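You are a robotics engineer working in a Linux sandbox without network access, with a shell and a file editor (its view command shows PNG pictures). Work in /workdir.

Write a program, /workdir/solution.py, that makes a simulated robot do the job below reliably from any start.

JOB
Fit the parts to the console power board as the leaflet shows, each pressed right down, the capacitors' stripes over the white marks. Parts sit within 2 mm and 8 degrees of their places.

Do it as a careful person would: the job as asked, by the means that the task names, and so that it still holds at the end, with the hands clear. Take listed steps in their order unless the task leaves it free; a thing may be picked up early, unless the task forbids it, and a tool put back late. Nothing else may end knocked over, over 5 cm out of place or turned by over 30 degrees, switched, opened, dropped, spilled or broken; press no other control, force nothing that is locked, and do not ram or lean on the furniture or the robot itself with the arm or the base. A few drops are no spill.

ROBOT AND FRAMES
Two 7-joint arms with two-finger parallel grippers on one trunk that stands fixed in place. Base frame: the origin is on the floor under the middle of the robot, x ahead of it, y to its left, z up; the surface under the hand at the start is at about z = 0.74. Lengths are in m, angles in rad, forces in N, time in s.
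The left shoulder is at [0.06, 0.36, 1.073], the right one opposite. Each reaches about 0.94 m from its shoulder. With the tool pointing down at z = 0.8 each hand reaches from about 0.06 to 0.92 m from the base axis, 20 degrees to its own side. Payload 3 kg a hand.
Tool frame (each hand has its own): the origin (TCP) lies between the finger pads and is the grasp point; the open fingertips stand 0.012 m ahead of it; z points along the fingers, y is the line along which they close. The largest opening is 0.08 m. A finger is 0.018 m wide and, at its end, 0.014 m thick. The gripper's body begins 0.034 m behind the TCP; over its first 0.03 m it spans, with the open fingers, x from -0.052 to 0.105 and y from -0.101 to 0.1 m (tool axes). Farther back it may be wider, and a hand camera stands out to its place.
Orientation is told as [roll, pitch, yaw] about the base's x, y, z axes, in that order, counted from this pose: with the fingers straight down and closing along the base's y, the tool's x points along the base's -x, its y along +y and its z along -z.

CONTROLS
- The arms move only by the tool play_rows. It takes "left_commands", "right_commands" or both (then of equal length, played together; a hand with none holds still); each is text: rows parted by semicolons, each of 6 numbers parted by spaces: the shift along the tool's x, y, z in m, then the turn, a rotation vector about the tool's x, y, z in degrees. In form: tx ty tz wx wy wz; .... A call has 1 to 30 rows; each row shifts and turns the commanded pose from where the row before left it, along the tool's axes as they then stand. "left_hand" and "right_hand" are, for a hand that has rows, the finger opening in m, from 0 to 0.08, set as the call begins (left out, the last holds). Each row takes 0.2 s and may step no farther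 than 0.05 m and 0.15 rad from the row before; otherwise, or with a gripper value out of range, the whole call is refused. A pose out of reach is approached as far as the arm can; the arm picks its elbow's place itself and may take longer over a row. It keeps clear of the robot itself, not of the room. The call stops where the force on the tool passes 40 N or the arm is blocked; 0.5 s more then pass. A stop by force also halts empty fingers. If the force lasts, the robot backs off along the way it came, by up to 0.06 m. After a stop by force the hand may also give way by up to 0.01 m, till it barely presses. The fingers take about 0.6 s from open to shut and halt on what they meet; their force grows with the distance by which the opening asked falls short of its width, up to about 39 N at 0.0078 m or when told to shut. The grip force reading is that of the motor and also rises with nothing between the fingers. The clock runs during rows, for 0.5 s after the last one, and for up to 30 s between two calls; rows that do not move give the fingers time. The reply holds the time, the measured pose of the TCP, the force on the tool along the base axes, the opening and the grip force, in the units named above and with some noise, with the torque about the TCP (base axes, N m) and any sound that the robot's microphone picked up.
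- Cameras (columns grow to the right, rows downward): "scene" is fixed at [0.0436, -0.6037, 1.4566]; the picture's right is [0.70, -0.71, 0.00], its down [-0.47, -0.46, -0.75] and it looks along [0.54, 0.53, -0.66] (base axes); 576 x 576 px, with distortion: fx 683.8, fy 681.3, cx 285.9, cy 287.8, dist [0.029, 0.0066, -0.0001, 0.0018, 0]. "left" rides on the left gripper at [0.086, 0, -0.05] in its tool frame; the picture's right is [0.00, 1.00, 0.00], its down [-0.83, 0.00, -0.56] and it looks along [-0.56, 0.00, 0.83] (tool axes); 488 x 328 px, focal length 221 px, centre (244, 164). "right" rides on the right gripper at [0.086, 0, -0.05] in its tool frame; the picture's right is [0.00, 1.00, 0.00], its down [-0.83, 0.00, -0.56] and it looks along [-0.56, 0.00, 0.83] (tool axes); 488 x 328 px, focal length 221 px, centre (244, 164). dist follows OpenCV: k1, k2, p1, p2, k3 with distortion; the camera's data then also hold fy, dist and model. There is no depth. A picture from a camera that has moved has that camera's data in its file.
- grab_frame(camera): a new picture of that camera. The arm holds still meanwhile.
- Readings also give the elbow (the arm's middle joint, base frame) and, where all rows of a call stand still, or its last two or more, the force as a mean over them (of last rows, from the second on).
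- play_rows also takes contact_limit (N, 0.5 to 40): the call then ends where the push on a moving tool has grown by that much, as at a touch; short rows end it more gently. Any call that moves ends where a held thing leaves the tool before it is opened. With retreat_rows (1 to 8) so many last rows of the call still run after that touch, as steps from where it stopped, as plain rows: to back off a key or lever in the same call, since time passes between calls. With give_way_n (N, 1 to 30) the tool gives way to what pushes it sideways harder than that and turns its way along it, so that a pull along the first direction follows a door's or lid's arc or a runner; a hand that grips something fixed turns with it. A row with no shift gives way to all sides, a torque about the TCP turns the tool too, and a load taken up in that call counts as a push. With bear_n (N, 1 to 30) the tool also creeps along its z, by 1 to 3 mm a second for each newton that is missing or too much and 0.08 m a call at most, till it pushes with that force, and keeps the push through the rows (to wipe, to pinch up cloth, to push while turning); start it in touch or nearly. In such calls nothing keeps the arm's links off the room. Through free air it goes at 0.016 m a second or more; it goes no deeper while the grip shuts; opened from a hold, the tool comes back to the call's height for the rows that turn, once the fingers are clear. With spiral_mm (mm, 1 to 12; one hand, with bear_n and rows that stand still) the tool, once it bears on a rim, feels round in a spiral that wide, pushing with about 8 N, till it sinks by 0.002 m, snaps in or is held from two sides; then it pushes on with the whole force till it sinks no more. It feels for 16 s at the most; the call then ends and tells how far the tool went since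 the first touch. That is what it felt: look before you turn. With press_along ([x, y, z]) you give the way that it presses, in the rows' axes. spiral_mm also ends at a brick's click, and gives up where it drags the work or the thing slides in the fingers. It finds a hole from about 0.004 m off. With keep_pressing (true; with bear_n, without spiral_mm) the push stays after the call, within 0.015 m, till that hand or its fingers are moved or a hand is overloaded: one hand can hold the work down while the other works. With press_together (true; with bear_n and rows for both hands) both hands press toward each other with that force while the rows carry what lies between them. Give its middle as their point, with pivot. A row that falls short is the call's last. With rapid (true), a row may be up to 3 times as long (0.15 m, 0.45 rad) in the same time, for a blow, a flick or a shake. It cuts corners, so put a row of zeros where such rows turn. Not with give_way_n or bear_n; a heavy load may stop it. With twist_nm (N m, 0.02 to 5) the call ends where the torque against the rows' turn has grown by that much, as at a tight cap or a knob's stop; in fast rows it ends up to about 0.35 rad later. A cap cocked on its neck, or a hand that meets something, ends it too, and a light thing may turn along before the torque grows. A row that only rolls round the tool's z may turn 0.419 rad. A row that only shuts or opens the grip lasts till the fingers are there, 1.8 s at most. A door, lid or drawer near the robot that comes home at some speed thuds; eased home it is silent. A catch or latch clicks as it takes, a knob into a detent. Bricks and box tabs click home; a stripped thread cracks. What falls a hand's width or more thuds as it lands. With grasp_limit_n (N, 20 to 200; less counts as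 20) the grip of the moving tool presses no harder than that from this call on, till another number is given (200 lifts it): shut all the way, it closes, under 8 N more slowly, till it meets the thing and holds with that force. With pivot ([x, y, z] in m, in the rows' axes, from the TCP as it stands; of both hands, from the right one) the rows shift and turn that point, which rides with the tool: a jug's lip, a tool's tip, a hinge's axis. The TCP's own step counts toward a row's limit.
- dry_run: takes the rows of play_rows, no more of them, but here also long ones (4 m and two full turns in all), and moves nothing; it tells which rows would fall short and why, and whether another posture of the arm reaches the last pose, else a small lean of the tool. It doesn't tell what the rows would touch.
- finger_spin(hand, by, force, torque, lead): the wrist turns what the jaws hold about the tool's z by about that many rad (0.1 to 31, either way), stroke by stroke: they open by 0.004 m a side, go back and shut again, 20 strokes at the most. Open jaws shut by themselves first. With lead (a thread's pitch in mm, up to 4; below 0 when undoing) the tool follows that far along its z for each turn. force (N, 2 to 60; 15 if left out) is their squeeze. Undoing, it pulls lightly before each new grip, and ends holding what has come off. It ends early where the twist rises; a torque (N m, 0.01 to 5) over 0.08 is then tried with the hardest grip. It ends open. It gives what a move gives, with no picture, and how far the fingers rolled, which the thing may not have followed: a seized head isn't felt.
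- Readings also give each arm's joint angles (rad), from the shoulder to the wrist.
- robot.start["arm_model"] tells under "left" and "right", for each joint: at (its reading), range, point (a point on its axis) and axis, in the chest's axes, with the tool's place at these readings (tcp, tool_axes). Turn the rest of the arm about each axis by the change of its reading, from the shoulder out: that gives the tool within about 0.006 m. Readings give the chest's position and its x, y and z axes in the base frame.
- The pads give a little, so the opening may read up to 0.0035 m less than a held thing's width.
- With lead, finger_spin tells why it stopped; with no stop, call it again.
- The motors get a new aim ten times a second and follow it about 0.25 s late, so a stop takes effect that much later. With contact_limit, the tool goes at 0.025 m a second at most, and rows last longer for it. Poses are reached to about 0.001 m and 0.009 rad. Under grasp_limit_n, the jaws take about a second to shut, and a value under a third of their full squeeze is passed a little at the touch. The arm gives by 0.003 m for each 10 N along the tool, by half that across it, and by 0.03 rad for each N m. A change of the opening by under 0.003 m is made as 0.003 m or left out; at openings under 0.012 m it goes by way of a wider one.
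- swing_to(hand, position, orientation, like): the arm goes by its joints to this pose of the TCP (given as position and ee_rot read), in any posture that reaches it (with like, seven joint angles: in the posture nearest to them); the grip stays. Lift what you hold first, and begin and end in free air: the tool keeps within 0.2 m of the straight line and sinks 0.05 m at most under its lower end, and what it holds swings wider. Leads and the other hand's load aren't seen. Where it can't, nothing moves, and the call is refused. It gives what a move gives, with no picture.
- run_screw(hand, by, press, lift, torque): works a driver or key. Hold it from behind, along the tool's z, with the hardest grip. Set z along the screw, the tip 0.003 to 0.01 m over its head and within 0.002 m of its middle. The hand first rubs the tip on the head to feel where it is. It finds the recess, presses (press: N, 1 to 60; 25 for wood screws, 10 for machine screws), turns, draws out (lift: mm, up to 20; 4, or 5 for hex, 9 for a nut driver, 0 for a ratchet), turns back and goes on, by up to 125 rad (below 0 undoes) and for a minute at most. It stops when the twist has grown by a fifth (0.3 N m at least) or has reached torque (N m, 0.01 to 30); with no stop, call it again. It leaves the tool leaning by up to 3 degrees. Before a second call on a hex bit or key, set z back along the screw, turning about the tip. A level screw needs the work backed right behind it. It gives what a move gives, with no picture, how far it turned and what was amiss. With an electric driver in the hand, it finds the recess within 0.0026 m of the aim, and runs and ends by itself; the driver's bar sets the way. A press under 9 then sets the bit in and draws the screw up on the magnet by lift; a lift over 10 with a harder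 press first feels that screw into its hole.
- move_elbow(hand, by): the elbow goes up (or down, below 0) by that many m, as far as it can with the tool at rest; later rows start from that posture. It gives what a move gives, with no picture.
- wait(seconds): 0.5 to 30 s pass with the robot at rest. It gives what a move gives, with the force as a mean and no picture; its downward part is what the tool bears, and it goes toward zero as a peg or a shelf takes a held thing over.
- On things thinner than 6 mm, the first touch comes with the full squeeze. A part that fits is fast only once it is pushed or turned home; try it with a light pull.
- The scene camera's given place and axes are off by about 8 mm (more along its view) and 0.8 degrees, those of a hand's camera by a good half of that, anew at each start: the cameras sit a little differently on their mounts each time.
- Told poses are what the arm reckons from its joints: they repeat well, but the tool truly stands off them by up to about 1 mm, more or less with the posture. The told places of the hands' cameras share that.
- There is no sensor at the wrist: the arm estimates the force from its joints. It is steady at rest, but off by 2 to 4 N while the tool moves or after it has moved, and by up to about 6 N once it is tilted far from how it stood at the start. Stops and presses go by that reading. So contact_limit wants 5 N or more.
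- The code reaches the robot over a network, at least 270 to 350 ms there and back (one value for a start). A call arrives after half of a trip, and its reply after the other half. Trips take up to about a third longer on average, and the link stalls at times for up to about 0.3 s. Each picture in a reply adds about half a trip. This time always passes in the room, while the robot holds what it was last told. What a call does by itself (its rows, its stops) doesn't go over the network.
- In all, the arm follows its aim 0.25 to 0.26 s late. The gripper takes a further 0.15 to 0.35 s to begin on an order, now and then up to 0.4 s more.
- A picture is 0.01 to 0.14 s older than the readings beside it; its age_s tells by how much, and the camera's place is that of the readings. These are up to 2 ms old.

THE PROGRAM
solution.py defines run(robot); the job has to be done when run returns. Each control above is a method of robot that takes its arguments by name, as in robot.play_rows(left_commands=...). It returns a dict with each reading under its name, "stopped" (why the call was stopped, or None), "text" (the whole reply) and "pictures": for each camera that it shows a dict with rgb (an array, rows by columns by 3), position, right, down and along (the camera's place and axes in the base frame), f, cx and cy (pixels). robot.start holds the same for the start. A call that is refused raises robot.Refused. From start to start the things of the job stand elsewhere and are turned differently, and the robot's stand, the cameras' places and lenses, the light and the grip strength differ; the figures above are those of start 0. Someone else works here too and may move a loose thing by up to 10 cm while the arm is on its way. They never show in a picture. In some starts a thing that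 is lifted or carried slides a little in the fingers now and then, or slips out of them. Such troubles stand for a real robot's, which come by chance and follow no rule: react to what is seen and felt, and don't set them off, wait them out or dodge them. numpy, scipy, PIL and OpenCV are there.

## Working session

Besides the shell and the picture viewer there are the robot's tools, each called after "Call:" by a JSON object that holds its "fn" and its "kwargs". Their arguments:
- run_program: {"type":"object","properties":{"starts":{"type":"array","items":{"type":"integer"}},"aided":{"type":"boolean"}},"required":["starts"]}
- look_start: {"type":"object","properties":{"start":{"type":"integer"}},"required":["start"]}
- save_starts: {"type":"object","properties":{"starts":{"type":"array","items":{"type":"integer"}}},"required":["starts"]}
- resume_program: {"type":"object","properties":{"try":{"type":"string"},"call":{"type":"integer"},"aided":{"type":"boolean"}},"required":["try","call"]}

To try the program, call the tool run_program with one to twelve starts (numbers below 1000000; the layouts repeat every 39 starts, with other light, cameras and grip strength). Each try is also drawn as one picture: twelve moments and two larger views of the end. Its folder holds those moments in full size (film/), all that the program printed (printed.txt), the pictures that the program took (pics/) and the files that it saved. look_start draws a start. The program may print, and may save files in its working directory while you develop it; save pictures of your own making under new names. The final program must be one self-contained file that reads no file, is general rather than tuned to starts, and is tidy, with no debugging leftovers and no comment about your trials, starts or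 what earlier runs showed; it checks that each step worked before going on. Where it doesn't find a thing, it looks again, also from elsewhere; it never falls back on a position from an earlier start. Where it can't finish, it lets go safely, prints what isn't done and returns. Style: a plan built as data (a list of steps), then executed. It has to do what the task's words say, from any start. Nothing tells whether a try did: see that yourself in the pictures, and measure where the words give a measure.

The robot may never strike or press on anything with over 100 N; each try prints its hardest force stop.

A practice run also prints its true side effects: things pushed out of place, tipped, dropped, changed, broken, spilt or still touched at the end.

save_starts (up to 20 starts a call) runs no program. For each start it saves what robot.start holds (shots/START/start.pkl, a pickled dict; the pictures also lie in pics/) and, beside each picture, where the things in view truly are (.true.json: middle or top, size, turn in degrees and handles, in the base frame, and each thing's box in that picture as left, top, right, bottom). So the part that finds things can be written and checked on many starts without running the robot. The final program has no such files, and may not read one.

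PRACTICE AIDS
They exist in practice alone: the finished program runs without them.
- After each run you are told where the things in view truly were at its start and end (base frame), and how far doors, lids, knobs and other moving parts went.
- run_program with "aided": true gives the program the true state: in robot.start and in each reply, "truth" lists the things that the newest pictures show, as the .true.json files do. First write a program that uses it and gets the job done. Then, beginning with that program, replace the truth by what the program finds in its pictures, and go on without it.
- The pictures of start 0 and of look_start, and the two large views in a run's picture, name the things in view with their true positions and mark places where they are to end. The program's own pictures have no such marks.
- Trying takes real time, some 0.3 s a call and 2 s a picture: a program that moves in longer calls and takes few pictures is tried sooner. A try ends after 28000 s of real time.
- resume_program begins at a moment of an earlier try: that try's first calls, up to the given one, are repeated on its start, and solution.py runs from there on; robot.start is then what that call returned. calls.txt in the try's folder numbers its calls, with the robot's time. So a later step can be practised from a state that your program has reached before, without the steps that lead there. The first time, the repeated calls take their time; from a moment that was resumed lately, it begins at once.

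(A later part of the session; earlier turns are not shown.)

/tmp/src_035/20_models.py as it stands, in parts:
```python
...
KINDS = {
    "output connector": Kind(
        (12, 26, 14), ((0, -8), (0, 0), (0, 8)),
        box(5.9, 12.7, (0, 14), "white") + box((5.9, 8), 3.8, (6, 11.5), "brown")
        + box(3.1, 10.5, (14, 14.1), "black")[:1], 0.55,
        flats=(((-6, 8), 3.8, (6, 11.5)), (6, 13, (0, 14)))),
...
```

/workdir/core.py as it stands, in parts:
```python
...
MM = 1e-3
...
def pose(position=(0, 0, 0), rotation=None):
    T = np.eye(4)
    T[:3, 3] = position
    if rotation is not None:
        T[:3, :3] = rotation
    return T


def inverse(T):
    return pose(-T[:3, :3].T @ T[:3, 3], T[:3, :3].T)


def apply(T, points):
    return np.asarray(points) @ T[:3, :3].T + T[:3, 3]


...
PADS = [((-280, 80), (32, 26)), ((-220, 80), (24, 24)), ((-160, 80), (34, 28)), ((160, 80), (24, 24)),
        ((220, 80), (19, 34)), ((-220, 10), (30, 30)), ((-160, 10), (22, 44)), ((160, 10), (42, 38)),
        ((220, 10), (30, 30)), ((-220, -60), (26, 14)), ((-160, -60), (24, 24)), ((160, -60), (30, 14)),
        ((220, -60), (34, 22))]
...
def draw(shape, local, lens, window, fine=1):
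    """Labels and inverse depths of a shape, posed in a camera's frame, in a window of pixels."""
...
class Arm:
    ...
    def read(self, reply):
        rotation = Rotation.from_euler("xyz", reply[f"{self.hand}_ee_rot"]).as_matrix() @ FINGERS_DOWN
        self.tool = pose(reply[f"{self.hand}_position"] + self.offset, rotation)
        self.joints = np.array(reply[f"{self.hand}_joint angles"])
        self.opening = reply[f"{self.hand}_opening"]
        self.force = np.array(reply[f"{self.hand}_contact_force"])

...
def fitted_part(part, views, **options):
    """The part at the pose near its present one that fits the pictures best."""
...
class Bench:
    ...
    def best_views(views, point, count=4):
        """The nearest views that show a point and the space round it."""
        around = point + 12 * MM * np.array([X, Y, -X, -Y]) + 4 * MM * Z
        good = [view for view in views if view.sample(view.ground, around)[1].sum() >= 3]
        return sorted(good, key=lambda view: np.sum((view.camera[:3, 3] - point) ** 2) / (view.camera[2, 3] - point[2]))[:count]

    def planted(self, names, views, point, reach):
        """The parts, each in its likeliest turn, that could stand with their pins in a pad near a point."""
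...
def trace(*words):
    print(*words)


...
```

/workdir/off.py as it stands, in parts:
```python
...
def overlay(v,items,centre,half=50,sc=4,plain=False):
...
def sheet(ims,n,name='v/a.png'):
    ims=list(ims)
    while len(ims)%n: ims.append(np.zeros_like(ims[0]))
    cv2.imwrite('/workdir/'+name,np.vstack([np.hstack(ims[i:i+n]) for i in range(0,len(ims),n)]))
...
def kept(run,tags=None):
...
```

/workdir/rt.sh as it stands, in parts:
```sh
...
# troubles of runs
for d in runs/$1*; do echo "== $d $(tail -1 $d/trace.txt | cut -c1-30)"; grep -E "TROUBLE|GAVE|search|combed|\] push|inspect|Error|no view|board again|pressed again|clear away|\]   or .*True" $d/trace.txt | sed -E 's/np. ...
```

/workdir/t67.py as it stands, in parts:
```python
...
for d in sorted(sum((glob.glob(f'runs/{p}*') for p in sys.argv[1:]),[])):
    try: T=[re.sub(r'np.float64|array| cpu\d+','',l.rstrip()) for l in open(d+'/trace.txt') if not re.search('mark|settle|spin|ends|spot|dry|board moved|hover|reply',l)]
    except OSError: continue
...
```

```bash
cd /workdir && export OMP_NUM_THREADS=1 OPENBLAS_NUM_THREADS=1 && sed -n 1,30p src/20_models.py; cat > t83.py <<'E'
import sys,glob,os
from off import *
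# colours of the varistor in close views over all runs, and the scores of the reviews
rows=[]
for d in sorted(glob.glob('runs/02[0-7]_*')+glob.glob('runs/035_*')):
    run=os.path.basename(d)
    try: K=kept(run,['review'])
    except Exception as e: continue
    tr=open(d+'/trace.txt').read()
    for tag,c,V,th in K:
        p=th['before']
        if p.name!='disc varistor': continue
        near=th['bench'].best_views(V,p.middle)
        if len(near)<2: continue
        q=fitted_part(p,near,stages=(1,0.5,0))
        cols=[]
        for v in near[:2]:
            lab=draw(KINDS[p.name].body,inverse(v.camera)@q.pose,v.lens,(0,0,488,328))[0]
            m=cv2.erode((lab>0).astype(np.uint8),np.ones((5,5),np.uint8))>0
            if m.sum()>5: cols.append(np.median(v.colours[m],0))
        print(run,c,p.planted,round(q.gain),round(q.share,2),*cols)
        rows.append((run,c,near,q))
        break
pickle.dump(rows,open('/tmp/varistor.pkl','wb'))
E
python3 t83.py
```

```text
# -------------------------------------------------------------------------- shapes of things

# Colour of each material beside the mat, and how much darker or brighter it may show.
MATERIALS = {
    "mat": ((0.78, 1.00, 0.75), 0.55, 1.2),
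    "table": ((1.10, 1.10, 1.08), 0.6, 1.2),
    "black": ((0.50, 0.48, 0.49), 0.3, 1.4),
    "white": ((1.65, 1.60, 1.45), 0.5, 1.15),
    "metal": ((1.35, 1.33, 1.28), 0.4, 1.5),
    "pin": ((1.40, 1.35, 1.18), 0.55, 1.5),
    "mirror": ((1.10, 1.20, 1.05), 0.5, 1.6),
    "yellow": ((1.50, 1.22, 0.25), 0.5, 1.25),
    "gold": ((1.25, 1.10, 0.50), 0.5, 1.25),
    "red": ((1.35, 0.38, 0.35), 0.5, 1.25),
    "copper": ((1.05, 0.45, 0.15), 0.45, 1.3),
    "brown": ((1.15, 0.80, 0.50), 0.5, 1.2),
    "blue": ((0.35, 0.70, 1.25), 0.45, 1.25),
    "green": ((0.36, 0.80, 0.42), 0.45, 1.25),
    "stripe": ((1.30, 1.30, 1.20), 0.5, 1.25),
    "white print": ((0.90, 0.88, 0.85), 0.5, 1.3),
    "gold print": ((0.75, 0.92, 0.45), 0.5, 1.25),
    "grey": ((1.00, 0.99, 0.94), 0.1, 2.2),
    "finger": ((1.30, 1.30, 1.30), 0.35, 1.5),
}
PIN_LENGTH = 7.0


def prism(axis, outline, low, high, material, top=None, smooth=False):
    """Faces of a convex prism; the outline runs anticlockwise in the two axes after `axis`.
020_start43 245 True 84 0.45 [0.23 0.5  0.82] [0.2  0.39 0.58]
020_start47 278 True 93 0.47 [0.18 0.44 0.76] [0.16 0.35 0.57]
020_start49 223 True 93 0.47 [0.19 0.44 0.73] [0.18 0.38 0.57]
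020_start54 229 True 97 0.49 [0.14 0.37 0.7 ] [0.17 0.37 0.59]
020_start55 271 True 73 0.41 [0.21 0.39 0.58] [0.17 0.4  0.65]
020_start57 260 True 87 0.44 [0.18 0.42 0.69] [0.17 0.37 0.55]
020_start59 230 True 93 0.46 [0.17 0.37 0.57] [0.17 0.42 0.74]
020_start60 239 True 90 0.45 [0.23 0.52 0.89] [0.17 0.36 0.54]
020_start62 249 True 94 0.47 [0.2  0.46 0.79] [0.16 0.36 0.56]
020_start64 216 True 102 0.51 [0.2  0.48 0.83] [0.16 0.37 0.58]
020_start65 228 True 72 0.37 [0.2  0.46 0.76] [0.16 0.32 0.49]
020_start67 229 True 93 0.46 [0.13 0.33 0.54] [0.16 0.42 0.75]
023_start104 227 True 111 0.56 [0.2  0.48 0.85] [0.18 0.42 0.68]
023_start106 213 True 94 0.47 [0.17 0.38 0.61] [0.16 0.38 0.68]
023_start30 216 True 74 0.37 [0.17 0.41 0.69] [0.13 0.3  0.49]
023_start31 241 True 88 0.45 [0.19 0.46 0.78] [0.17 0.37 0.57]
023_start32 227 True 96 0.48 [0.17 0.43 0.74] [0.17 0.37 0.57]
023_start34 369 True 97 0.5 [0.22 0.54 0.94] [0.17 0.38 0.59]
023_start35 243 True 86 0.45 [0.19 0.44 0.75] [0.17 0.36 0.57]
023_start36 228 True 103 0.53 [0.16 0.43 0.77] [0.16 0.37 0.6 ]
023_start38 213 True 90 0.46 [0.18 0.46 0.81] [0.14 0.33 0.53]
023_start45 241 True 89 0.46 [0.18 0.38 0.57] [0.18 0.44 0.75]
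023_start68 247 True 79 0.41 [0.21 0.48 0.79] [0.16 0.33 0.5 ]
027_start107 249 True 77 0.38 [0.24 0.51 0.83] [0.17 0.33 0.5 ]
027_start124 289 True 79 0.41 [0.2  0.44 0.71] [0.17 0.36 0.55]
027_start39 229 True 95 0.46 [0.16 0.35 0.55] [0.21 0.48 0.81]
027_start40 223 True 92 0.46 [0.19 0.43 0.72] [0.18 0.38 0.58]
027_start41 197 True 95 0.47 [0.17 0.42 0.77] [0.15 0.35 0.57]
027_start42 244 True 86 0.44 [0.15 0.35 0.55] [0.25 0.58 1.03]
027_start44 250 True 97 0.49 [0.21 0.47 0.8 ] [0.19 0.4  0.61]
027_start48 245 True 87 0.43 [0.26 0.59 1.01] [0.14 0.31 0.5 ]
027_start72 277 True 83 0.43 [0.13 0.36 0.61] [0.17 0.37 0.59]
027_start82 228 True 93 0.48 [0.16 0.42 0.76] [0.16 0.36 0.57]
027_start86 282 True 89 0.45 [0.22 0.52 0.86] [0.16 0.34 0.51]
027_start98 224 True 89 0.45 [0.17 0.42 0.71] [0.17 0.36 0.56]
035_start127 251 True 90 0.45 [0.22 0.49 0.79] [0.18 0.37 0.56]
035_start128 294 True 87 0.54 [0.34 0.67 1.17] [0.22 0.44 0.75]
035_start129 263 True 92 0.46 [0.23 0.54 0.9 ] [0.16 0.35 0.54]
035_start130 209 True 93 0.46 [0.19 0.45 0.8 ] [0.17 0.37 0.57]
035_start131 247 True 93 0.47 [0.18 0.45 0.81] [0.17 0.36 0.59]
035_start132 225 True 96 0.5 [0.16 0.43 0.79] [0.12 0.33 0.54]
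035_start135 272 True 102 0.5 [0.19 0.45 0.77] [0.18 0.4  0.6 ]
035_start136 214 True 28 0.14 [0.28 0.39 0.55] [0.19 0.33 0.52]
035_start139 295 True 101 0.51 [0.14 0.4  0.72] [0.16 0.38 0.61]
035_start141 212 True 83 0.43 [0.22 0.53 0.93] [0.15 0.32 0.52]
035_start144 509 True 91 0.48 [0.17 0.36 0.56] [0.19 0.46 0.8 ]
```

```bash
cd /workdir && export OMP_NUM_THREADS=1 OPENBLAS_NUM_THREADS=1 && grep -n "^PADS" -A4 src/*.py; grep -n "distinct" src/*.py | head; cat > t84.py <<'E'
import sys,glob,os
from off import *
res={}
for d in sorted(glob.glob('runs/027_*')+glob.glob('runs/035_*')):
    run=os.path.basename(d)
    K=kept(run,['review'])
    for tag,c,V,th in K:
        B=th['bench']
        for (mid,size) in PADS:
            pt=apply(B.tray,np.array([*mid,18])*MM)
            near=[v for v in B.best_views(V,pt) if np.linalg.norm(v.camera[:3,3]-pt)<0.22]
            if len(near)<2: continue
            for q in B.planted(list(KINDS),near,pt,3*MM):
                T=[t for v in near for t in (v.truth or []) if t['name']==q.name]
                there=any(np.linalg.norm((np.array(t['centre'])-q.pose[:3,3])[:2])<4*MM for t in T)
                res.setdefault((q.name,there),[]).append((round(q.share,2),round(q.gain),run,c,q.credible))
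for k,v in sorted(res.items()):
    v.sort()
    print(k,len(v),'thr',round(0.45*KINDS[k[0]].distinct,2), [x for x in (v[:5] if k[1] else v[-5:])])
E
timeout 560 python3 t84.py | sed 's/np.float64//g; s/np.True_/T/g; s/np.False_/F/g'
```

```text
src/20_models.py:181:PADS = [((-280, 80), (32, 26)), ((-220, 80), (24, 24)), ((-160, 80), (34, 28)), ((160, 80), (24, 24)),
src/20_models.py-182-        ((220, 80), (19, 34)), ((-220, 10), (30, 30)), ((-160, 10), (22, 44)), ((160, 10), (42, 38)),
src/20_models.py-183-        ((220, 10), (30, 30)), ((-220, -60), (26, 14)), ((-160, -60), (24, 24)), ((160, -60), (30, 14)),
src/20_models.py-184-        ((220, -60), (34, 22))]
src/20_models.py-185-BOARD_HALF = np.array([0.119, 0.069])
src/20_models.py:98:    distinct: float                 # the share of its outline that it usually explains in a picture
src/70_bench.py:38:        distinct = self.share + self.ripple > 0.45 if kind.ribbed else self.share > 0.45 * kind.distinct
src/70_bench.py:39:        return distinct and self.gain > 15 and self.ripple > kind.pattern
('bridge rectifier', False) 18 thr 0.05 [((-0.28), -78, '027_start41', 337, F), ((-0.25), -74, '027_start44', 358, F), ((-0.25), -66, '027_start72', 554, F), ((-0.23), -61, '035_start131', 355, F), ((-0.22), -47, '035_start141', 620, F)]
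('bridge rectifier', True) 31 thr 0.05 [((0.13), 34, '027_start48', 274, T), ((0.14), 35, '027_start44', 277, T), ((0.14), 36, '035_start130', 240, T), ((0.16), 45, '035_start131', 277, T), ((0.16), 46, '027_start41', 229, T)]
('copper choke', False) 32 thr 0.18 [((-0.31), -247, '035_start130', 457, F), ((-0.3), -199, '035_start132', 611, F), ((-0.29), -226, '035_start136', 639, F), ((-0.29), -218, '027_start82', 579, F), ((-0.26), -205, '035_start136', 653, F)]
('disc varistor', False) 42 thr 0.18 [((-0.65), -137, '035_start129', 683, F), ((-0.64), -142, '027_start42', 305, F), ((-0.64), -142, '027_start48', 492, F), ((-0.63), -153, '035_start128', 437, F), ((-0.63), -147, '027_start42', 582, F)]
('disc varistor', True) 37 thr 0.18 [((0.11), 19, '035_start136', 237, F), ((0.11), 19, '035_start136', 373, F), ((0.13), 23, '035_start136', 422, F), ((0.14), 27, '035_start136', 399, F), ((0.14), 28, '035_start136', 214, F)]
('film capacitor', False) 85 thr 0.27 [((-0.65), -301, '027_start40', 179, F), ((-0.64), -382, '027_start107', 204, F), ((-0.62), -384, '035_start136', 167, F), ((-0.61), -267, '035_start139', 429, F), ((-0.44), -280, '035_start144', 135, F)]
('film capacitor', True) 4 thr 0.27 [((0.65), 295, '035_start130', 180, T), ((0.66), 324, '027_start41', 169, T), ((0.69), 384, '035_start130', 75, T), ((0.76), 375, '027_start39', 197, T)]
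('large capacitor', False) 149 thr 0.1 [((-0.06), -52, '035_start139', 330, F), ((-0.06), -46, '027_start124', 681, F), ((-0.04), -32, '035_start135', 272, F), ((-0.03), -27, '027_start42', 474, F), ((0.01), 8, '027_start107', 100, F)]
('large capacitor', True) 1 thr 0.1 [((0.27), 180, '027_start48', 618, T)]
('mains connector', False) 52 thr 0.14 [((-0.08), -43, '027_start82', 364, F), ((-0.08), -41, '027_start42', 474, F), ((-0.05), -30, '035_start136', 639, F), ((-0.05), -25, '035_start136', 653, F), ((-0.04), -19, '027_start98', 482, F)]
('small capacitor', False) 191 thr 0.09 [((-0.33), -122, '027_start86', 75, F), ((-0.33), -121, '027_start42', 384, F), ((-0.32), -110, '035_start130', 507, F), ((-0.3), -106, '027_start40', 367, F), ((-0.3), -100, '027_start98', 286, F)]
('small capacitor', True) 15 thr 0.09 [((0.27), 117, '035_start135', 272, T), ((0.29), 149, '035_start130', 75, T), ((0.3), 121, '035_start135', 333, T), ((0.32), 126, '035_start139', 195, T), ((0.34), 143, '035_start130', 180, T)]
('transformer', False) 62 thr 0.22 [((-0.6), -731, '035_start136', 477, F), ((-0.6), -619, '035_start144', 900, F), ((-0.59), -730, '035_start135', 304, F), ((-0.56), -712, '035_start141', 243, F), ((-0.46), -447, '027_start72', 554, F)]
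('transistor heat sink', False) 59 thr 0.18 [((-0.08), -87, '035_start132', 225, F), ((-0.08), -74, '027_start40', 394, F), ((-0.08), -54, '035_start132', 287, F), ((-0.06), -72, '035_start144', 509, F), ((-0.03), -29, '027_start40', 518, F)]
```

```bash
cd /workdir && grep -v -E "spot|mark|settle|^$" runs/035_start144/trace.txt | sed -e 's/np.float64//g; s/array//g; s/ cpu[0-9]*//; s/  */ /g' | awk '{split(substr($1,2),a," "); if (a[1]+0>=270 && a[1]+0<=470) print}' | cut -c1-150 | head -90
```

```text
[270 500s] above [-0.46 -0.3 8.13]
[271 504s] reply: stopped in row 3 (left hand): it sank and bears again, or is held from two sides; the commanded pose is now th ['the left tool went 
[271 504s] pressed [ 0.24 0. -0.27] [-0.1 0.6 -1.7]
[274 508s] board moved [ 0.04 -0.38 0.04] 7
[274 508s] FITTED J1
[283 523s] ends 873 790 had 0 now 83
[283 523s] review film capacitor [ 504.43 -278.75 753.51] [ 0.02 1. -0. ] 419 0.72 False 999
[283 523s] fetch C1 inf None None
[283 523s] or inf None
[283 523s] push would cost 28.7
[283 523s] push right [20. 0.3 0. ] ((0.0), ([ 0., -0., 0.])) 0.0 True
[288 539s] close in [-0.62 0.29 -0.36]
[291 543s] reply: stopped in row 5 (right hand): the force on the tool changed by as much as was asked; the commanded pose now l []
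[291 543s] on top [-0.58 0.69 -4.14] [-1.7 -0.9 0. ]
[292 544s] bearing [-0.58 0.69 -4.24] [-2.9 -1.3 4.5]
[293 546s] reply: stopped in row 4 (right hand): the force on the tool changed by as much as was asked; the commanded pose now l []
[293 546s] shoved [-18.2 -0. 1.1] [-1.5 -1.5 3.5]
[301 557s] ends 868 782 had 0 now 86
[301 557s] review film capacitor [ 504.62 -278.47 754.09] [ 0.02 1. -0. ] 417 0.72 False 999
[301 557s] fetch C1 inf None None
[301 557s] or inf None
[301 557s] push would cost 28.7
[301 557s] push right [19.99 0.45 0. ] ((0.0), ([ 0., -0., 0.])) 0.0 True
[307 575s] close in [ 0.28 -0.19 -0.5 ]
[310 579s] reply: stopped in row 5 (right hand): the force on the tool changed by as much as was asked; the commanded pose now l []
[310 579s] on top [ 0.12 -0.09 -4.9 ] [-0.4 -1.2 0.1]
[311 580s] bearing [ 0.12 -0.09 -4.9 ] [-2.6 -1.5 5.7]
[312 582s] reply: stopped in row 5 (right hand): the force on the tool changed by as much as was asked; the commanded pose now l []
[312 582s] shoved [-17.09 -0.05 1.5 ] [-0.2 -0.6 3.5]
[320 593s] ends 889 799 had 0 now 90
[320 593s] review film capacitor [ 507.25 -278.31 753.67] [ 0.02 1. -0. ] 422 0.73 False 999
[320 593s] fetch C1 inf None None
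[320 593s] or inf None
[320 593s] push would cost 28.6
[320 593s] push right [20. 0.45 0. ] ((0.0), ([ 0., -0., 0.])) 0.0 True
[325 609s] close in [0.11 0.75 0.04]
[327 612s] reply: stopped in row 5 (right hand): the force on the tool changed by as much as was asked; the commanded pose now l []
[327 612s] on top [-0.41 -0.55 -4.54] [-1. 0.2 0.1]
[328 613s] bearing [-0.31 -0.55 -4.54] [-2.5 -0.2 5.7]
[329 615s] reply: stopped in row 6 (right hand): the force on the tool changed by as much as was asked; the commanded pose now l []
[329 615s] shoved [-15. 0.55 1.8 ] [-2.1 -1.5 2.3]
[337 626s] ends 975 799 had 0 now 176
[337 626s] review film capacitor [ 509.7 -278.41 753.08] [0.01 1. 0. ] 438 0.76 False 999
[337 626s] fetch C1 inf None None
[337 626s] or inf None
[337 626s] push would cost 28.5
[337 626s] push right [19.99 0.62 0. ] ((14.999999999999998), ([ 0., -0., 0.])) 0.0 True
[343 644s] close in [ 0.3 -0.9 -0.09]
[345 646s] reply: stopped in row 4 (right hand): the force on the tool changed by as much as was asked; the commanded pose now l []
[345 646s] on top [-0.15 0.05 -3.71] [-1.1 -1.1 0.8]
[346 648s] bearing [-0.15 0.05 -3.71] [-1.5 -1.2 3.7]
[347 649s] reply: stopped in row 4 (right hand): the force on the tool passed its limit at 40 N (the readings are from after the []
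[347 649s] shoved [-19.09 -0.62 1.6 ] [-1.6 -1.9 0.7]
[355 660s] ends 914 800 had 0 now 114
[355 660s] review film capacitor [ 510.53 -279.21 753.8 ] [0.03 1. 0. ] 432 0.74 False 999
[355 660s] fetch C1 inf None None
[355 660s] or inf None
[355 660s] push would cost 28.4
[355 660s] push right [20. 0.32 0. ] ((14.999999999999998), ([ 0., -0., 0.])) 0.0 True
[361 680s] close in [-0.21 0.72 -0.46]
[364 684s] reply: stopped in row 4 (right hand): the force on the tool changed by as much as was asked; the commanded pose now l []
[364 684s] on top [-0.09 -0.25 -4.64] [-1.9 -1. 0. ]
[365 685s] bearing [ 0.01 -0.25 -4.64] [-2.5 -1.1 2.9]
[366 688s] reply: stopped in row 12 (right hand): the force on the tool changed by as much as was asked; the commanded pose now []
[366 688s] shoved [-8.4 0.28 1.7 ] [-0.1 -1.4 3.8]
[374 698s] ends 890 733 had 0 now 157
[374 698s] review film capacitor [ 514.39 -278.7 753.65] [ 0.01 1. -0.01] 404 0.71 False 999
[374 698s] fetch C1 inf None None
[374 698s] or inf None
[374 698s] push would cost 28.6
[374 698s] push right [19.99 0.5 0. ] ((29.999999999999996), ([ 0., -0., 0.])) 0.0 True
[380 716s] close in [ 0.48 -0.14 0.25]
[381 718s] reply: stopped in row 5 (right hand): the force on the tool changed by as much as was asked; the commanded pose now l []
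[381 718s] on top [ 0.16 -0.36 -4.45] [-0.8 -0.1 0.5]
[382 719s] bearing [ 0.16 -0.36 -4.45] [-2.8 -0.3 5.8]
[383 722s] reply: stopped in row 11 (right hand): the force on the tool passed its limit at 40 N (the readings are from after th []
[383 722s] shoved [-9.49 -0.7 1.6 ] [-0.3 0.1 -0.4]
[391 732s] ends 956 798 had 0 now 158
[391 732s] review film capacitor [ 521.31 -278.75 753.34] [ 0.01 1. -0. ] 439 0.77 False 999
[391 732s] fetch C1 inf None None
[391 732s] or inf None
[391 732s] push would cost 22.2
[391 732s] push right [-19.99 -0.5 0. ] ((1.4283633921209828), ([ 0.26, 0.01, -0. ])) 0.08 False
[397 751s] close in [-0.18 -0.31 -0.19]
[398 753s] shoved [-0.82 -0.55 0.1 ] [-0.3 -0.5 -0.6]
[406 765s] ends 811 714 had 0 now 97
[406 765s] review film capacitor [ 500.09 -279.22 753.69] [0.05 1. 0.01] 386 0.67 False 999
[406 765s] fetch C1 inf None None
[406 765s] or inf None
[406 765s] push would cost 28.7
```

```bash
cd /workdir && export OMP_NUM_THREADS=1 OPENBLAS_NUM_THREADS=1 && grep -v -E "spot|mark|settle|^$" runs/035_start144/trace.txt | sed -e 's/np.float64//g; s/array//g; s/ cpu[0-9]*//; s/  */ /g' | awk '{split(substr($1,2),a," "); if (a[1]+0>=406 && a[1]+0<=470) print}' | grep -v "reply\|ends" | cut -c1-150 | head -40; cat > t85.py <<'E'
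import sys
from off import *
run=sys.argv[1]; calls=list(map(int,sys.argv[2:]))
ims=[]
for tag,c,V,th in kept(run,['review']):
    if c in calls:
        p=th['before']
        for v in V[:2]: ims.append(overlay(v,[],p.middle,90,2,plain=True))
        print(c,apply(inverse(th['bench'].tray),p.middle)*1e3,[(q.name,apply(inverse(th['bench'].tray),q.middle)*1e3) for q in th['bench'].loose if np.linalg.norm(q.middle-p.middle)<0.08])
sheet(ims,4)
E
python3 t85.py 035_start144 283 391 423 438; cat src/75_grasps.py
```

```text
[406 765s] review film capacitor [ 500.09 -279.22 753.69] [0.05 1. 0.01] 386 0.67 False 999
[406 765s] fetch C1 inf None None
[406 765s] or inf None
[406 765s] push would cost 28.7
[406 765s] push right [20. 0.23 0. ] ((-30.00000000000003), ([ 0., -0., 0.])) 0.0 True
[412 782s] close in [ 0.01 -0.28 -0.09]
[413 784s] on top [-0.64 -0.44 -4.81] [-0.1 0. 1.4]
[414 785s] bearing [-0.54 -0.44 -4.91] [-1.4 -0.4 6.1]
[415 789s] shoved [-1.2 0.77 1.4 ] [-4. -0.4 6.1]
[423 798s] review film capacitor [ 518.09 -278.51 752.79] [ 0. 1. -0.01] 431 0.76 False 999
[423 798s] fetch C1 inf None None
[423 798s] or inf None
[423 798s] push would cost 21.7
[423 798s] push right [19.99 0.46 0. ] ((-88.66828861679505), ([-0.01, 0.26, 0. ])) 0.08 False
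[427 816s] close in [ 0.62 0.25 -0.33]
[430 821s] shoved [0.92 0.07 0.95] [-1.3 -1.2 0.3]
[438 833s] review film capacitor [ 538.87 -278.07 753.01] [ 0. 1. -0.] 444 0.75 False 999
[438 833s] fetch C1 inf None None
[438 833s] or inf None
[438 833s] push would cost 9.4
[438 833s] push right [ 25.16 -24.34 0. ] ((43.96355483147909), ([ 0.37, -0. , 0. ])) 0.0 False
[444 852s] close in [0.67 0.76 0.35]
[447 858s] shoved [-0.24 0.52 -0.2 ] [-0.7 0.1 -0.4]
[455 871s] review film capacitor [ 561.7 -300.66 752.87] [ 0.02 1. -0.02] 446 0.77 False 999
[455 871s] fetch C1 7.0 right (([ 0. , 10.72, -4.66]), ([-0. , -0.91, 0.41]), (0.12), (0.03))
[455 871s] or 7.0 (False, ((95.59758828936062), ([ 0.4 , 0.06, -0. ])), (0.026), (0.03))
[455 871s] push would cost 8.9
[458 886s] hover [-0.13 1.7 -0.01] 0.4 342 0.75
[461 891s] close in [ 0.24 -0.27 -0.62]
[464 895s] grip 25.2 of 26.0
[465 897s] draw out [ 0.8 0.5 -2.2] -0.1 4.9
[466 899s] meet [ 0. -60. 150.]
283 [188.47  80.49   6.48] [('film capacitor', array([188.47,  80.49,   6.48])), ('large capacitor', array([194.21,  40.15,  13.01])), ('small capacitor', array([170.82, 130.41,   8.94]))]
391 [189.16 101.06   5.81] [('small capacitor', array([171.23, 129.99,   8.3 ])), ('large capacitor', array([194.17,  41.06,  11.59])), ('film capacitor', array([189.16, 101.06,   5.81]))]
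423 [188.49  95.07   5.85] [('small capacitor', array([171.15, 130.27,   8.  ])), ('large capacitor', array([194.43,  41.05,  11.71])), ('film capacitor', array([188.49,  95.07,   5.85]))]
438 [188.23 115.19   4.96] [('small capacitor', array([171.2 , 130.91,   7.2 ])), ('large capacitor', array([194.35,  41.  ,  10.89])), ('film capacitor', array([188.23, 115.19,   4.96]))]

# ---------------------------------------------------------------------------- choosing grasps

TIP = 12 * MM
NARROWEST = 13 * MM                         # the gripper takes a detour to any opening below this
PICK_PLAYS = ((7 * MM, 0.0), (5 * MM, 0.15), (3 * MM, 0.5), (2 * MM, 1.2))    # room beside each finger, and its cost
SEAT_PLAYS = ((5 * MM, 0.0), (3.5 * MM, 0.15), (2.2 * MM, 0.5))
SET_DOWN_COST = 2.5
DRAG_COST = 8.0                             # a part that is dragged by its top often stays behind or jams
STUCK_COST = 22.0                           # of a part that has to be shoved again before it can be taken
PUSHING_TIPS = ((0.0, (-14.4, 14.4)), (OPEN, (40, 54.4)), (OPEN, (-54.4, -40)))    # both shut, or either one
APPROACH = 45 * MM                          # the last, straight stretch of the way to a grasp
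HAND_WAY = replace(HAND_BODY, centres=HAND_BODY.centres - APPROACH / 2 * Z, halves=HAND_BODY.halves + APPROACH / 2 * Z)


@dataclass(eq=False)
class Grasp:
    """A way to hold a part: the tool's pose in the part's frame."""
    pose: np.ndarray
    width: float
    hold: float                 # from 0 to 1, how much of the pads bears on the part
    cost: float = 0.0
    opening: float = OPEN       # before it is taken, or after it is let go
    rough: bool = False         # it is only good for moving the part to a free place


@dataclass(eq=False)
class Shove:
    """A way to move a part over the table with a fingertip: the tool's pose before it touches."""
    start: np.ndarray
    opening: float
    cost: float
    drags: bool = False         # the fingertip bears on the top of the part


class Flat:
    """A pair of opposite sides of a part: a frame midway between them, whose y is the closing direction."""

    def __init__(self, extents, rotation, cost=0.0):
        self.half = extents.reach(rotation.T)[0]
        self.frame = pose(extents.centres[0], rotation)
        self.width = round(2 * self.half[1], 4)
        self.cost = cost

    def grasps(self, directions, points):
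        """Grasps with the fingers at these angles from straight down the part, and these grasp points (x, z)."""
        poses = np.array([pose((x, 0, z), turn(Y, angle) @ FINGERS_DOWN) for angle, (x, z) in zip(directions, points)])
        return [Grasp(self.frame @ T, self.width, hold, self.cost) for T, hold in zip(poses, self.hold(poses))]

    def hold(self, poses):
        """How well pads at these poses in this frame cover the sides, if they come down a little amiss."""
        steps = (np.arange(12) + 0.5) / 6 - 1
        points = np.array([(x, 0, z) for x in steps * self.half[0] for z in steps * self.half[2]])
        x, _, z = np.moveaxis((points - poses[:, None, :3, 3]) @ poses[:, :3, :3], -1, 0) / MM
        inside = np.clip(np.minimum(6.5 - np.abs(x), np.minimum(9.5 - z, z + 6)) / 2 + 0.5, 0, 1)
        area = 4 * self.half[0] * self.half[2] / MM ** 2
        return np.minimum(inside.mean(1) * area / min(110, 0.42 * area), 1)


def side_flat(kind, angle):
    rotation = turn(Z, angle)
    if kind.round:
        return Flat(solid(1, kind.size[0] / 2, (1, kind.size[2])).at(pose(rotation=rotation)), rotation)
    extents = solid(*kind.flats[round(angle / 90 + 1) % 2])
    return Flat(extents, rotation, 0.4 * (extents.reach(rotation.T)[0, 0] < 4 * MM))


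def side_flats(kind):
    return [side_flat(kind, angle) for angle in range(0, 360, 15 if kind.round else 90)]


@cache
def top_grasps(name):
    """Grasps from the top of a part, upright or leaning a little."""
    grasps = []
    for flat in side_flats(KINDS[name]):
        for lean in (0, 20, -20):
            back = turn(Y, lean)[[0, 2], 2]
            points = [(0, flat.half[2] - cover * MM + 3 * MM) + 9 * MM * back for cover in np.arange(4.5, 19.1, 1.5)]
            for grasp in flat.grasps([lean] * len(points), points):
                grasp.cost += 2.5 * (1 - grasp.hold) + 3 * (grasp.hold < 0.35) + 0.05 * abs(lean) + 4 * grasp.pose[2, 3]
                grasps += [grasp] if grasp.hold > 0.15 else []
    return grasps


def table_grasps(part, shallow=False):
    """Grasps that come down on a part as it lies; `shallow` ones take it with the very tips of the fingers."""
    kind, down = KINDS[part.name], -part.pose[2, :3]
    flats = side_flats(kind)
    if kind.round and abs(down[2]) < 0.9:
        rolls = (0, 6, -6, 12, -12) if shallow else (0, 10, -10)
        flats = [side_flat(kind, np.degrees(np.arctan2(down[1], down[0])) + roll + half) for roll in rolls for half in (0, 180)]
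    grasps = []
    for flat in flats:
        x, y, z = down @ flat.frame[:3, :3]
        if abs(y) > 0.5:
            continue
        plumb = np.degrees(np.arctan2(-x, -z))
        square = 90 * round(plumb / 90)
        across, along = (flat.half[[0, 2]] if square % 180 == 0 else flat.half[[2, 0]])
        sideways, back = turn(Y, square)[[0, 2]][:, [0, 2]].T
        beyond = across + (1 if shallow else 4) * MM
        offsets = np.arange(-beyond, beyond + 0.1 * MM, 1.5 * MM) if square % 180 else np.arange(-2, 3) * 3 * MM
        if kind.round and square % 180 == 0:
            offsets = [0.0]
        if along < 2 * MM:
            depths = np.array([4.5, 3.5, 2.5, 1.5, 0.5, -0.5, -1.5] if shallow else [8, 6, 4.5, 3]) * MM
        else:
            depths = np.array([7, 6, 5, 4, 3, 2] if shallow else [17, 14, 12, 10.5, 9, 7.5, 6, 4.5, 3.5]) * MM
            depths = depths[depths < max(2 * along, 9 * MM)] - along
        for lean in (0, 12, -12, 24, -24, 36, -36):
            if abs(square + lean - plumb) > 40:
                continue
            shaft = 9 * MM * turn(Y, square + lean)[[0, 2], 2]
            choices = list(itertools.product(offsets, depths))
            points = [offset * sideways + (3 * MM - depth) * back + shaft for offset, depth in choices]
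            for grasp, (offset, depth) in zip(flat.grasps([square + lean] * len(points), points), choices):
                grasp.cost += (1.2 * (1 - grasp.hold) + 0.012 * abs(lean) + 0.008 * abs(square + lean - plumb) + 2 * abs(y)
                               + (0 if square % 180 else 60 * abs(offset)))
                grasp.cost += shallow * (2 + 300 * (depths[0] - depth) + 150 * max(0.0, abs(offset) - across + 6 * MM))
                grasps += [grasp] if shallow or grasp.hold > 0.22 else []
    return grasps


def rough_grasps(part):
    """Grasps from any side, askew or end to end, which count on the pads to turn the part square.

    End to end, a pad has to meet a pin squarely, or it may wedge itself between two."""
    kind, body, grasps = KINDS[part.name], part_solids(part.name).at(part.pose), []
    pins = apply(part.pose, [(x * MM, y * MM, -PIN_LENGTH * MM) for x, y in kind.pins]) - part.middle
    for yaw, pitch, roll in itertools.product(range(0, 360, 15), (0, 15, -15, 30, -30), (0, 12, -12)):
        rotation = pointing(yaw, pitch) @ turn(X, roll)
        x, y, z = np.abs(rotation[:, 1] @ part.pose[:3, :3])
        askew = np.degrees(np.arccos(min(1.0, max(np.hypot(x, y) if kind.round else max(x, y), z))))
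        low, high = body.extent(rotation[:, 1])
        midway = (low + high) / 2 - rotation[:, 1] @ part.middle
        squared = pins @ part.pose[:3, :2] @ part.pose[:3, :2].T @ rotation[:, 0]
        for aside, back in itertools.product(np.array([0, 4, -4, 7, -7]) * MM, np.array([4, 6.5, 9, 10.5, 12]) * MM):
            on_pin = all(np.abs(offsets - aside).min() < 5.2 * MM for offsets in (pins @ rotation[:, 0], squared))
            if askew < 32 and (z < 0.7 or on_pin or kind.round):
                T = inverse(part.pose) @ pose(part.middle + rotation @ (aside, midway, -back), rotation)
                cost = 0.04 * askew + 0.012 * abs(pitch) + 0.03 * abs(roll) + 120 * abs(aside) + 150 * back + 0.5 * z
                grasps.append(Grasp(T, round(high - low, 3), 0.0, cost + 1.5 * z * (not kind.round), rough=True))
    return grasps


def with_room(grasps, part_pose, obstacles, plays, margin=1.4 * MM):
    """Those grasps for which the hand has room at a pose of the part, each with the opening that there is room for."""
    kept = []
    for width in {grasp.width for grasp in grasps}:
        group = [grasp for grasp in grasps if grasp.width == width]
        poses = part_pose @ np.array([grasp.pose for grasp in group])
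        body = gaps(HAND_WAY, poses, obstacles, 10 * MM)
        left = np.flatnonzero(body > margin + 2.6 * MM)
        for play, cost in plays:
            opening = max(width + 2 * play, NARROWEST)
            fingers = finger_solids(opening, width, max(0.5 * play - 1.5 * MM, 0.0))
            free = gaps(fingers, poses[left], obstacles, 2 * MM) > margin
            kept += [replace(group[i], cost=group[i].cost + cost + 80 * (10 * MM - body[i]), opening=opening) for i in left[free]]
            left = left[~free]
    return sorted(kept, key=lambda grasp: grasp.cost)


def within_reach(arm, grasps, part_pose):
    """The grasps that an arm can reach, and leave upward, with the strain added to their cost."""
    strains, kept = {}, []
    for grasp in grasps:
        T = part_pose @ grasp.pose
        key = tuple(np.round(T[:3, :3], 2).ravel())
        if key not in strains:
            strains[key] = max(arm.strain_at(shifted(T, lift * Z)) for lift in (-5 * MM, 0.06)) + 0.5 * arm.bad_luck(T)
        kept += [replace(grasp, cost=grasp.cost + 1.5 * strains[key])] if np.isfinite(strains[key]) else []
    return sorted(kept, key=lambda grasp: grasp.cost)


def seats(bench, place):
    """The poses in which a part is right on its footprint."""
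    halves = (0, 180) if KINDS[PLACES[place][0]].either_way else (0,)
    return [bench.seat(place) @ pose(rotation=turn(Z, half)) for half in halves]


def seatings(bench, arm, place, grasps, margin=1.4 * MM):
    """The ways in which an arm can set a part on its footprint with these grasps: (grasp, seat), best first."""
    upright = [grasp for grasp in grasps if grasp.pose[2, 2] < -0.87 + 30 * (1.4 * MM - margin)]
    obstacles = bench.obstacles(*bench.candidates(PLACES[place][0]))
    ways = [(grasp, seat) for seat in seats(bench, place)
            for grasp in within_reach(arm, with_room(upright, seat, obstacles, SEAT_PLAYS, margin), seat)]
    return sorted(ways, key=lambda way: way[0].cost)


def best_pair(giving, taking, margin):
    """The cheapest grasps of two hands on one part that leave each other room: (cost, giving, taking)."""
    best = (np.inf, None, None)
    giving = [grasp for grasp in giving if grasp.pose[2, 2] > -0.5 and abs(grasp.pose[2, 1]) < 0.5]
    for width in {grasp.width for grasp in giving}:
        group = [grasp for grasp in giving if grasp.width == width]
        poses, costs = np.array([grasp.pose for grasp in group]), np.array([grasp.cost for grasp in group])
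        fingers = finger_solids(max(width + 7 * MM, NARROWEST), width)
        for second in taking:
            left = np.flatnonzero(costs + second.cost < best[0])
            opening = max(second.width + 8 * MM, NARROWEST)
            other = finger_solids(opening, second.width).at(second.pose)
            left = left[gaps(fingers[[0, 3]], poses[left], other[[0, 3]], 2 * margin) > margin][:60]
            other += HAND_BODY.at(second.pose)
            left = left[gaps(fingers, poses[left], other, 2 * margin) > margin]
            left = left[gaps(HAND_BODY, poses[left], other, 3 * margin) > 2 * margin]
            if len(left):
                best = (costs[left[0]] + second.cost, group[left[0]], replace(second, opening=opening))
    return best


def push_headings(part):
    """The headings in which a part may be shoved, each with its cost: a can goes best along its axis."""
    x, y, _ = [axis for axis in part.pose[:3, :3].T if abs(axis[2]) < 0.75][-1]
    rolls = KINDS[part.name].round and abs(part.pose[2, 2]) < 0.75
    costs = (0, 3, 4, 3) if rolls else (0, 1, 0, 1)
    return sorted(((np.degrees(np.arctan2(y, x)) + 45 * i, costs[i % 4]) for i in range(8)), key=lambda way: way[1])


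def clear_of(part, ways):
    """Those shoves, all of one opening, that begin without touching the part."""
    hand, body = HAND_BODY + finger_solids(ways[0].opening), part_solids(part.name).at(part.pose)
    return list(itertools.compress(ways, gaps(hand, [way.start for way in ways], body, 3 * MM) > 1.5 * MM))


def pushes(part, heading, opening, sides):
    """Ways to set a fingertip that spans these sides just behind a part."""
    direction, across = turn(Z, heading)[:, :2].T
    body = part_solids(part.name).at(part.pose)
    (floor, top), rear = body.extent(Z), body.extent(direction)[0]
    heights = np.unique(np.clip(floor + np.array([2, 7, 12.5]) * MM, floor + 2 * MM, top - 4 * MM))
    ways = []
    for quarter, lean, roll in itertools.product(range(0, 360, 90), (0, -15, -30, 15, 30), (0, 15, -15)):
        rotation = turn(across, lean) @ turn(direction, roll) @ pointing(heading + quarter)
        tip = solid(8.8, sides, (8, 12)).at(pose(rotation=rotation))
        middle, cost = across @ (part.middle - tip.centres[0]), 0.02 * abs(lean) + 0.03 * abs(roll) + 4 * opening
        for height, aside in itertools.product(heights, np.array([0, 3.5, -3.5, 6.5, -6.5]) * MM):
            point = (rear - 4 * MM - tip.extent(direction)[1], middle + aside, height - tip.extent(Z)[0])
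            ways.append(Shove(pose(turn(Z, heading) @ point, rotation), opening, cost + 150 * abs(aside) + 60 * (height - floor)))
    return clear_of(part, ways)


def drags(part, opening, sides):
    """Ways to set a fingertip that spans these sides just over the middle of a part."""
    over, ways = np.r_[part.middle[:2], part_solids(part.name).at(part.pose).extent(Z)[1] + 4 * MM], []
    for yaw, pitch, roll in itertools.product(range(0, 360, 15), (0, 15, -15, 30, -30), (0, 12, -12)):
        rotation, end = pointing(yaw, pitch) @ turn(X, roll), solid(6, sides, (12, 12))
        lowest = rotation @ (end.centres[0] - np.sign(np.round(rotation[2], 3)) * end.halves[0])
        cost = DRAG_COST + 0.02 * abs(pitch) + 0.05 * abs(roll) + 4 * opening
        ways.append(Shove(pose(over - lowest, rotation), opening, cost, drags=True))
    return clear_of(part, ways)


def can_drag(part, heading):
    """Whether a part that is pulled by its top would slide, rather than roll or topple."""
    direction, across = turn(Z, heading)[:, :2].T
    body = part_solids(part.name).at(part.pose)
    rolls = KINDS[part.name].round and abs(across @ part.pose[:3, 2]) > 0.3
    return np.ptp(body.extent(Z)) < np.ptp(body.extent(direction)) and not rolls


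def unhindered(ways, shift, obstacles):
    """Those shoves, all of one opening, for which the hand has room when it has come this far."""
    if not ways:
        return []
    poses = np.array([shifted(way.start, shift - 4 * MM * way.drags * Z) for way in ways])
    free = gaps(HAND_WAY + finger_solids(ways[0].opening), poses, obstacles, 3 * MM) > 1.5 * MM
    return list(itertools.compress(ways, free))


class Planner:
    """Chooses the hand and the grasp with which to take a part for one footprint."""

    def __init__(self, bench, arms, place, detour):
        self.bench, self.arms, self.place = bench, arms, place
        self.name = PLACES[place][0]
        self.detour = detour                # the cost of laying the part down and taking it anew
        self.finals = {arm.hand: [grasp for grasp, _ in seatings(bench, arm, place, top_grasps(self.name))] for arm in arms}

    def choose(self, part):
        """The cheapest way to begin: (cost, arm, grasp); the cost is infinite if the part cannot be taken."""
        obstacles = self.bench.obstacles(part)
        best = self.best_of(with_room(table_grasps(part), part.pose, obstacles, PICK_PLAYS), part)
        if best[0] > self.detour + 2:
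            tight = with_room(table_grasps(part, True), part.pose, obstacles, PICK_PLAYS, 0.0)
            best = min(best, self.best_of(tight, part), key=lambda option: option[0])
        return best

    def snatch(self, part):
        """The best rough grasp, for a part that lies too awkwardly for a proper one: (cost, arm, grasp)."""
        cost, *way = self.best_of(with_room(rough_grasps(part), part.pose, self.bench.obstacles(part), PICK_PLAYS), part)
        return cost + (1.8 if KINDS[part.name].round else 3.0), *way

    def best_of(self, roomy, part):
        for T in inverse(part.pose) @ np.reshape(self.bench.fumbles, (-1, 4, 4)):
            alike = [distance(T, grasp.pose) < 15 * MM and abs(T[:3, 1] @ grasp.pose[:3, 1]) > 0.94 for grasp in roomy]
            roomy = [replace(grasp, cost=grasp.cost + 0.6 * failed) for grasp, failed in zip(roomy, alike)]
        options = [(np.inf, None, None)]
        for arm in self.arms:
            grasps = within_reach(arm, roomy, part.pose)
            options += [(self.detour + grasp.cost, arm, grasp) for grasp in grasps[:1]]
            if not grasps or grasps[0].rough:
                continue
            keen = [replace(grasp, cost=grasp.cost + 1.3 * (1 - grasp.hold) + 2.5 * np.hypot(*grasp.pose[:2, 2]))
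                    for grasp in grasps]
            for direct, _ in seatings(self.bench, arm, self.place, keen)[:1]:
                options.append((direct.cost, arm, next(grasp for grasp in grasps if grasp.pose is direct.pose)))
            cost, giving, _ = best_pair(grasps, self.finals[OTHER[arm.hand]], 2.6 * MM)
            options.append((cost, arm, giving))
        return min(options, key=lambda option: option[0])

    def push(self, part):
        """The best way to shove a part to where it can be taken: (cost, arm, shove, shift)."""
        obstacles, body = self.bench.obstacles(part), part_solids(part.name)
        raised = shifted(part.pose, 2 * MM * Z)
        tightest = min(0.0, gaps(body, raised, obstacles)[0]) - 1 * MM
        best, from_above = (np.inf, None, None, None), [drags(part, *tip) for tip in PUSHING_TIPS]
        for heading, penalty in push_headings(part):
            groups = [pushes(part, heading, *tip) for tip in PUSHING_TIPS] + from_above * int(can_drag(part, heading))
            for step in range(23):
                shift = step * 5 * MM * turn(Z, heading) @ X
                effort = penalty + 0.1 * step + (self.bench.risk(part, shift) if step else 0.0)
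                if effort >= best[0] or gaps(body, shifted(raised, shift), obstacles)[0] < tightest:
                    break
                groups = [unhindered(ways, shift, obstacles) for ways in groups]
                if step % 3 == 1 and step > 1:
                    cost, arm, way = self.easiest(sum(groups, []), shift)
                    if cost + effort < best[0]:
                        cost += effort + self.cost_after(part, shift)
                        best = min(best, (cost, arm, way, shift), key=lambda option: option[0])
        return best

    def easiest(self, ways, shift):
        """The shove that an arm makes best: (cost, arm, shove)."""
        best = (np.inf, None, None)
        for way, arm in itertools.product(sorted(ways, key=lambda way: way.cost), self.arms):
            if way.cost < best[0]:
                strain = arm.strain_at(way.start) + arm.strain_at(shifted(way.start, shift)) + 0.8 * arm.bad_luck(way.start)
                best = min(best, (way.cost + strain, arm, way), key=lambda option: option[0])
        return best

    def cost_after(self, part, shift):
        """What it would cost to take a part that has been pushed so far and has come to lie level."""
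        home, level = part.pose, shifted(levelled(part), shift)
        drop = part_solids(part.name).at(level).extent(Z)[0] - min(self.bench.levels(part.middle + shift, 1 * MM))
        part.pose = shifted(level, -drop * Z) if angle_between(home, level) > 8 or drop > 4 * MM else shifted(home, shift)
        cost = self.choose(part)[0]
        if cost > self.detour + 3.5:
            room = gaps(solid(1, 1, (20, 60)), pose(part.middle), self.bench.obstacles(part), 0.08)[0]
            cost = min(cost, self.snatch(part)[0] + 1.5, STUCK_COST - 100 * room)
        part.pose = home
        return cost


def handling_spots(bench, name):
    """Points of the mat over which to handle a part, with their costs; what can roll is safest among the pads."""
    rolls = name == "disc varistor" or KINDS[name].round
    spots = [((0.0, -0.06), 1.0 if rolls else 0.0)]
    spots += [((u, v), cost) for u in (-0.185, 0.185) for v, cost in ((0.04, 0.25 - 0.25 * rolls), (-0.02, 0.3))]
    points = [(apply(bench.tray, (*spot, 0)), cost) for spot, cost in spots]
    return sorted(((point, cost + abs(point[1])) for point, cost in points), key=lambda item: item[1])


def meeting_pose(bench, giver, giving, taker, taking):
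    """A pose of a part in the air at which two arms can hold it with these grasps, or None."""
    inward, outward = giving.pose[:3, 2], taking.pose[:3, 2]
    across, down = outward - inward, outward + inward
    ups = [-down] if np.linalg.norm(down) > 0.7 else [turn(across / np.linalg.norm(across), angle) @ taking.pose[:3, 0]
                                                      for angle in range(0, 360, 45)]
    tilts = sorted(itertools.product((0, 20, -20), (0, -25, 15), (0, 25, -25)), key=lambda tilt: np.abs(tilt).sum())
    heights = np.array([0.07, 0.085, 0.10, 0.12, 0.15, 0.18])
    stops = [(arm, grasp.pose @ pose(-back * Z)) for arm, grasp in ((giver, giving), (taker, taking)) for back in (0, APPROACH)]
    hands = (HAND_BODY + finger_solids(taking.opening)).at([stop for _, stop in stops])
    obstacles, best = bench.obstacles(), (np.inf, None)
    for (spot, risk), (roll, pitch, swing), up in itertools.product(handling_spots(bench, giver.load.name), tilts, ups):
        penalty = risk + 0.004 * (abs(roll) + abs(pitch) + abs(swing))
        if penalty >= best[0]:
            continue
        rotation = turn(Z, swing) @ turn(Y, pitch) @ turn(X, roll) @ frame(giver.side * Y, Z) @ frame(across, up).T
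        poses = [pose(spot + height * Z - rotation @ taking.pose[:3, 3], rotation) for height in heights]
        wrists = heights - heights[0] - spot[2] + min(apply(poses[0] @ stop, -0.21 * Z)[2] for _, stop in stops)
        costs = penalty + 7 * (heights - heights[0]) + 3 * np.maximum(0.0, 0.23 - wrists)
        costs[(wrists < 0.17) | (gaps(hands, poses, obstacles) < 15 * MM)] = np.inf
        cost, T = costs.min(), poses[np.argmin(costs)]
        for arm, stop in stops:
            cost += 0.5 * arm.strain_at(T @ stop) + 0.2 * arm.bad_luck(T @ stop) if cost < best[0] else np.inf
        best = min(best, (cost, T), key=lambda option: option[0])
    return best[1]


def resting_pitches(load):
    """Pitches of the tool at which a held part would rest on the table: on its side, or on pins that stand wide."""
    axis = load.pose[:3, 2]
    if abs(axis[1]) > 0.7:
        return [0.0]
    sides = [sign * np.cross(Y, axis) for sign in (1, -1)]
    sides += [-axis] if np.ptp(KINDS[load.name].pins, axis=0).min() > 12 else []
    return sorted((np.degrees(np.arctan2(-x, z)) for x, _, z in sides if z > -0.2), key=abs)
```

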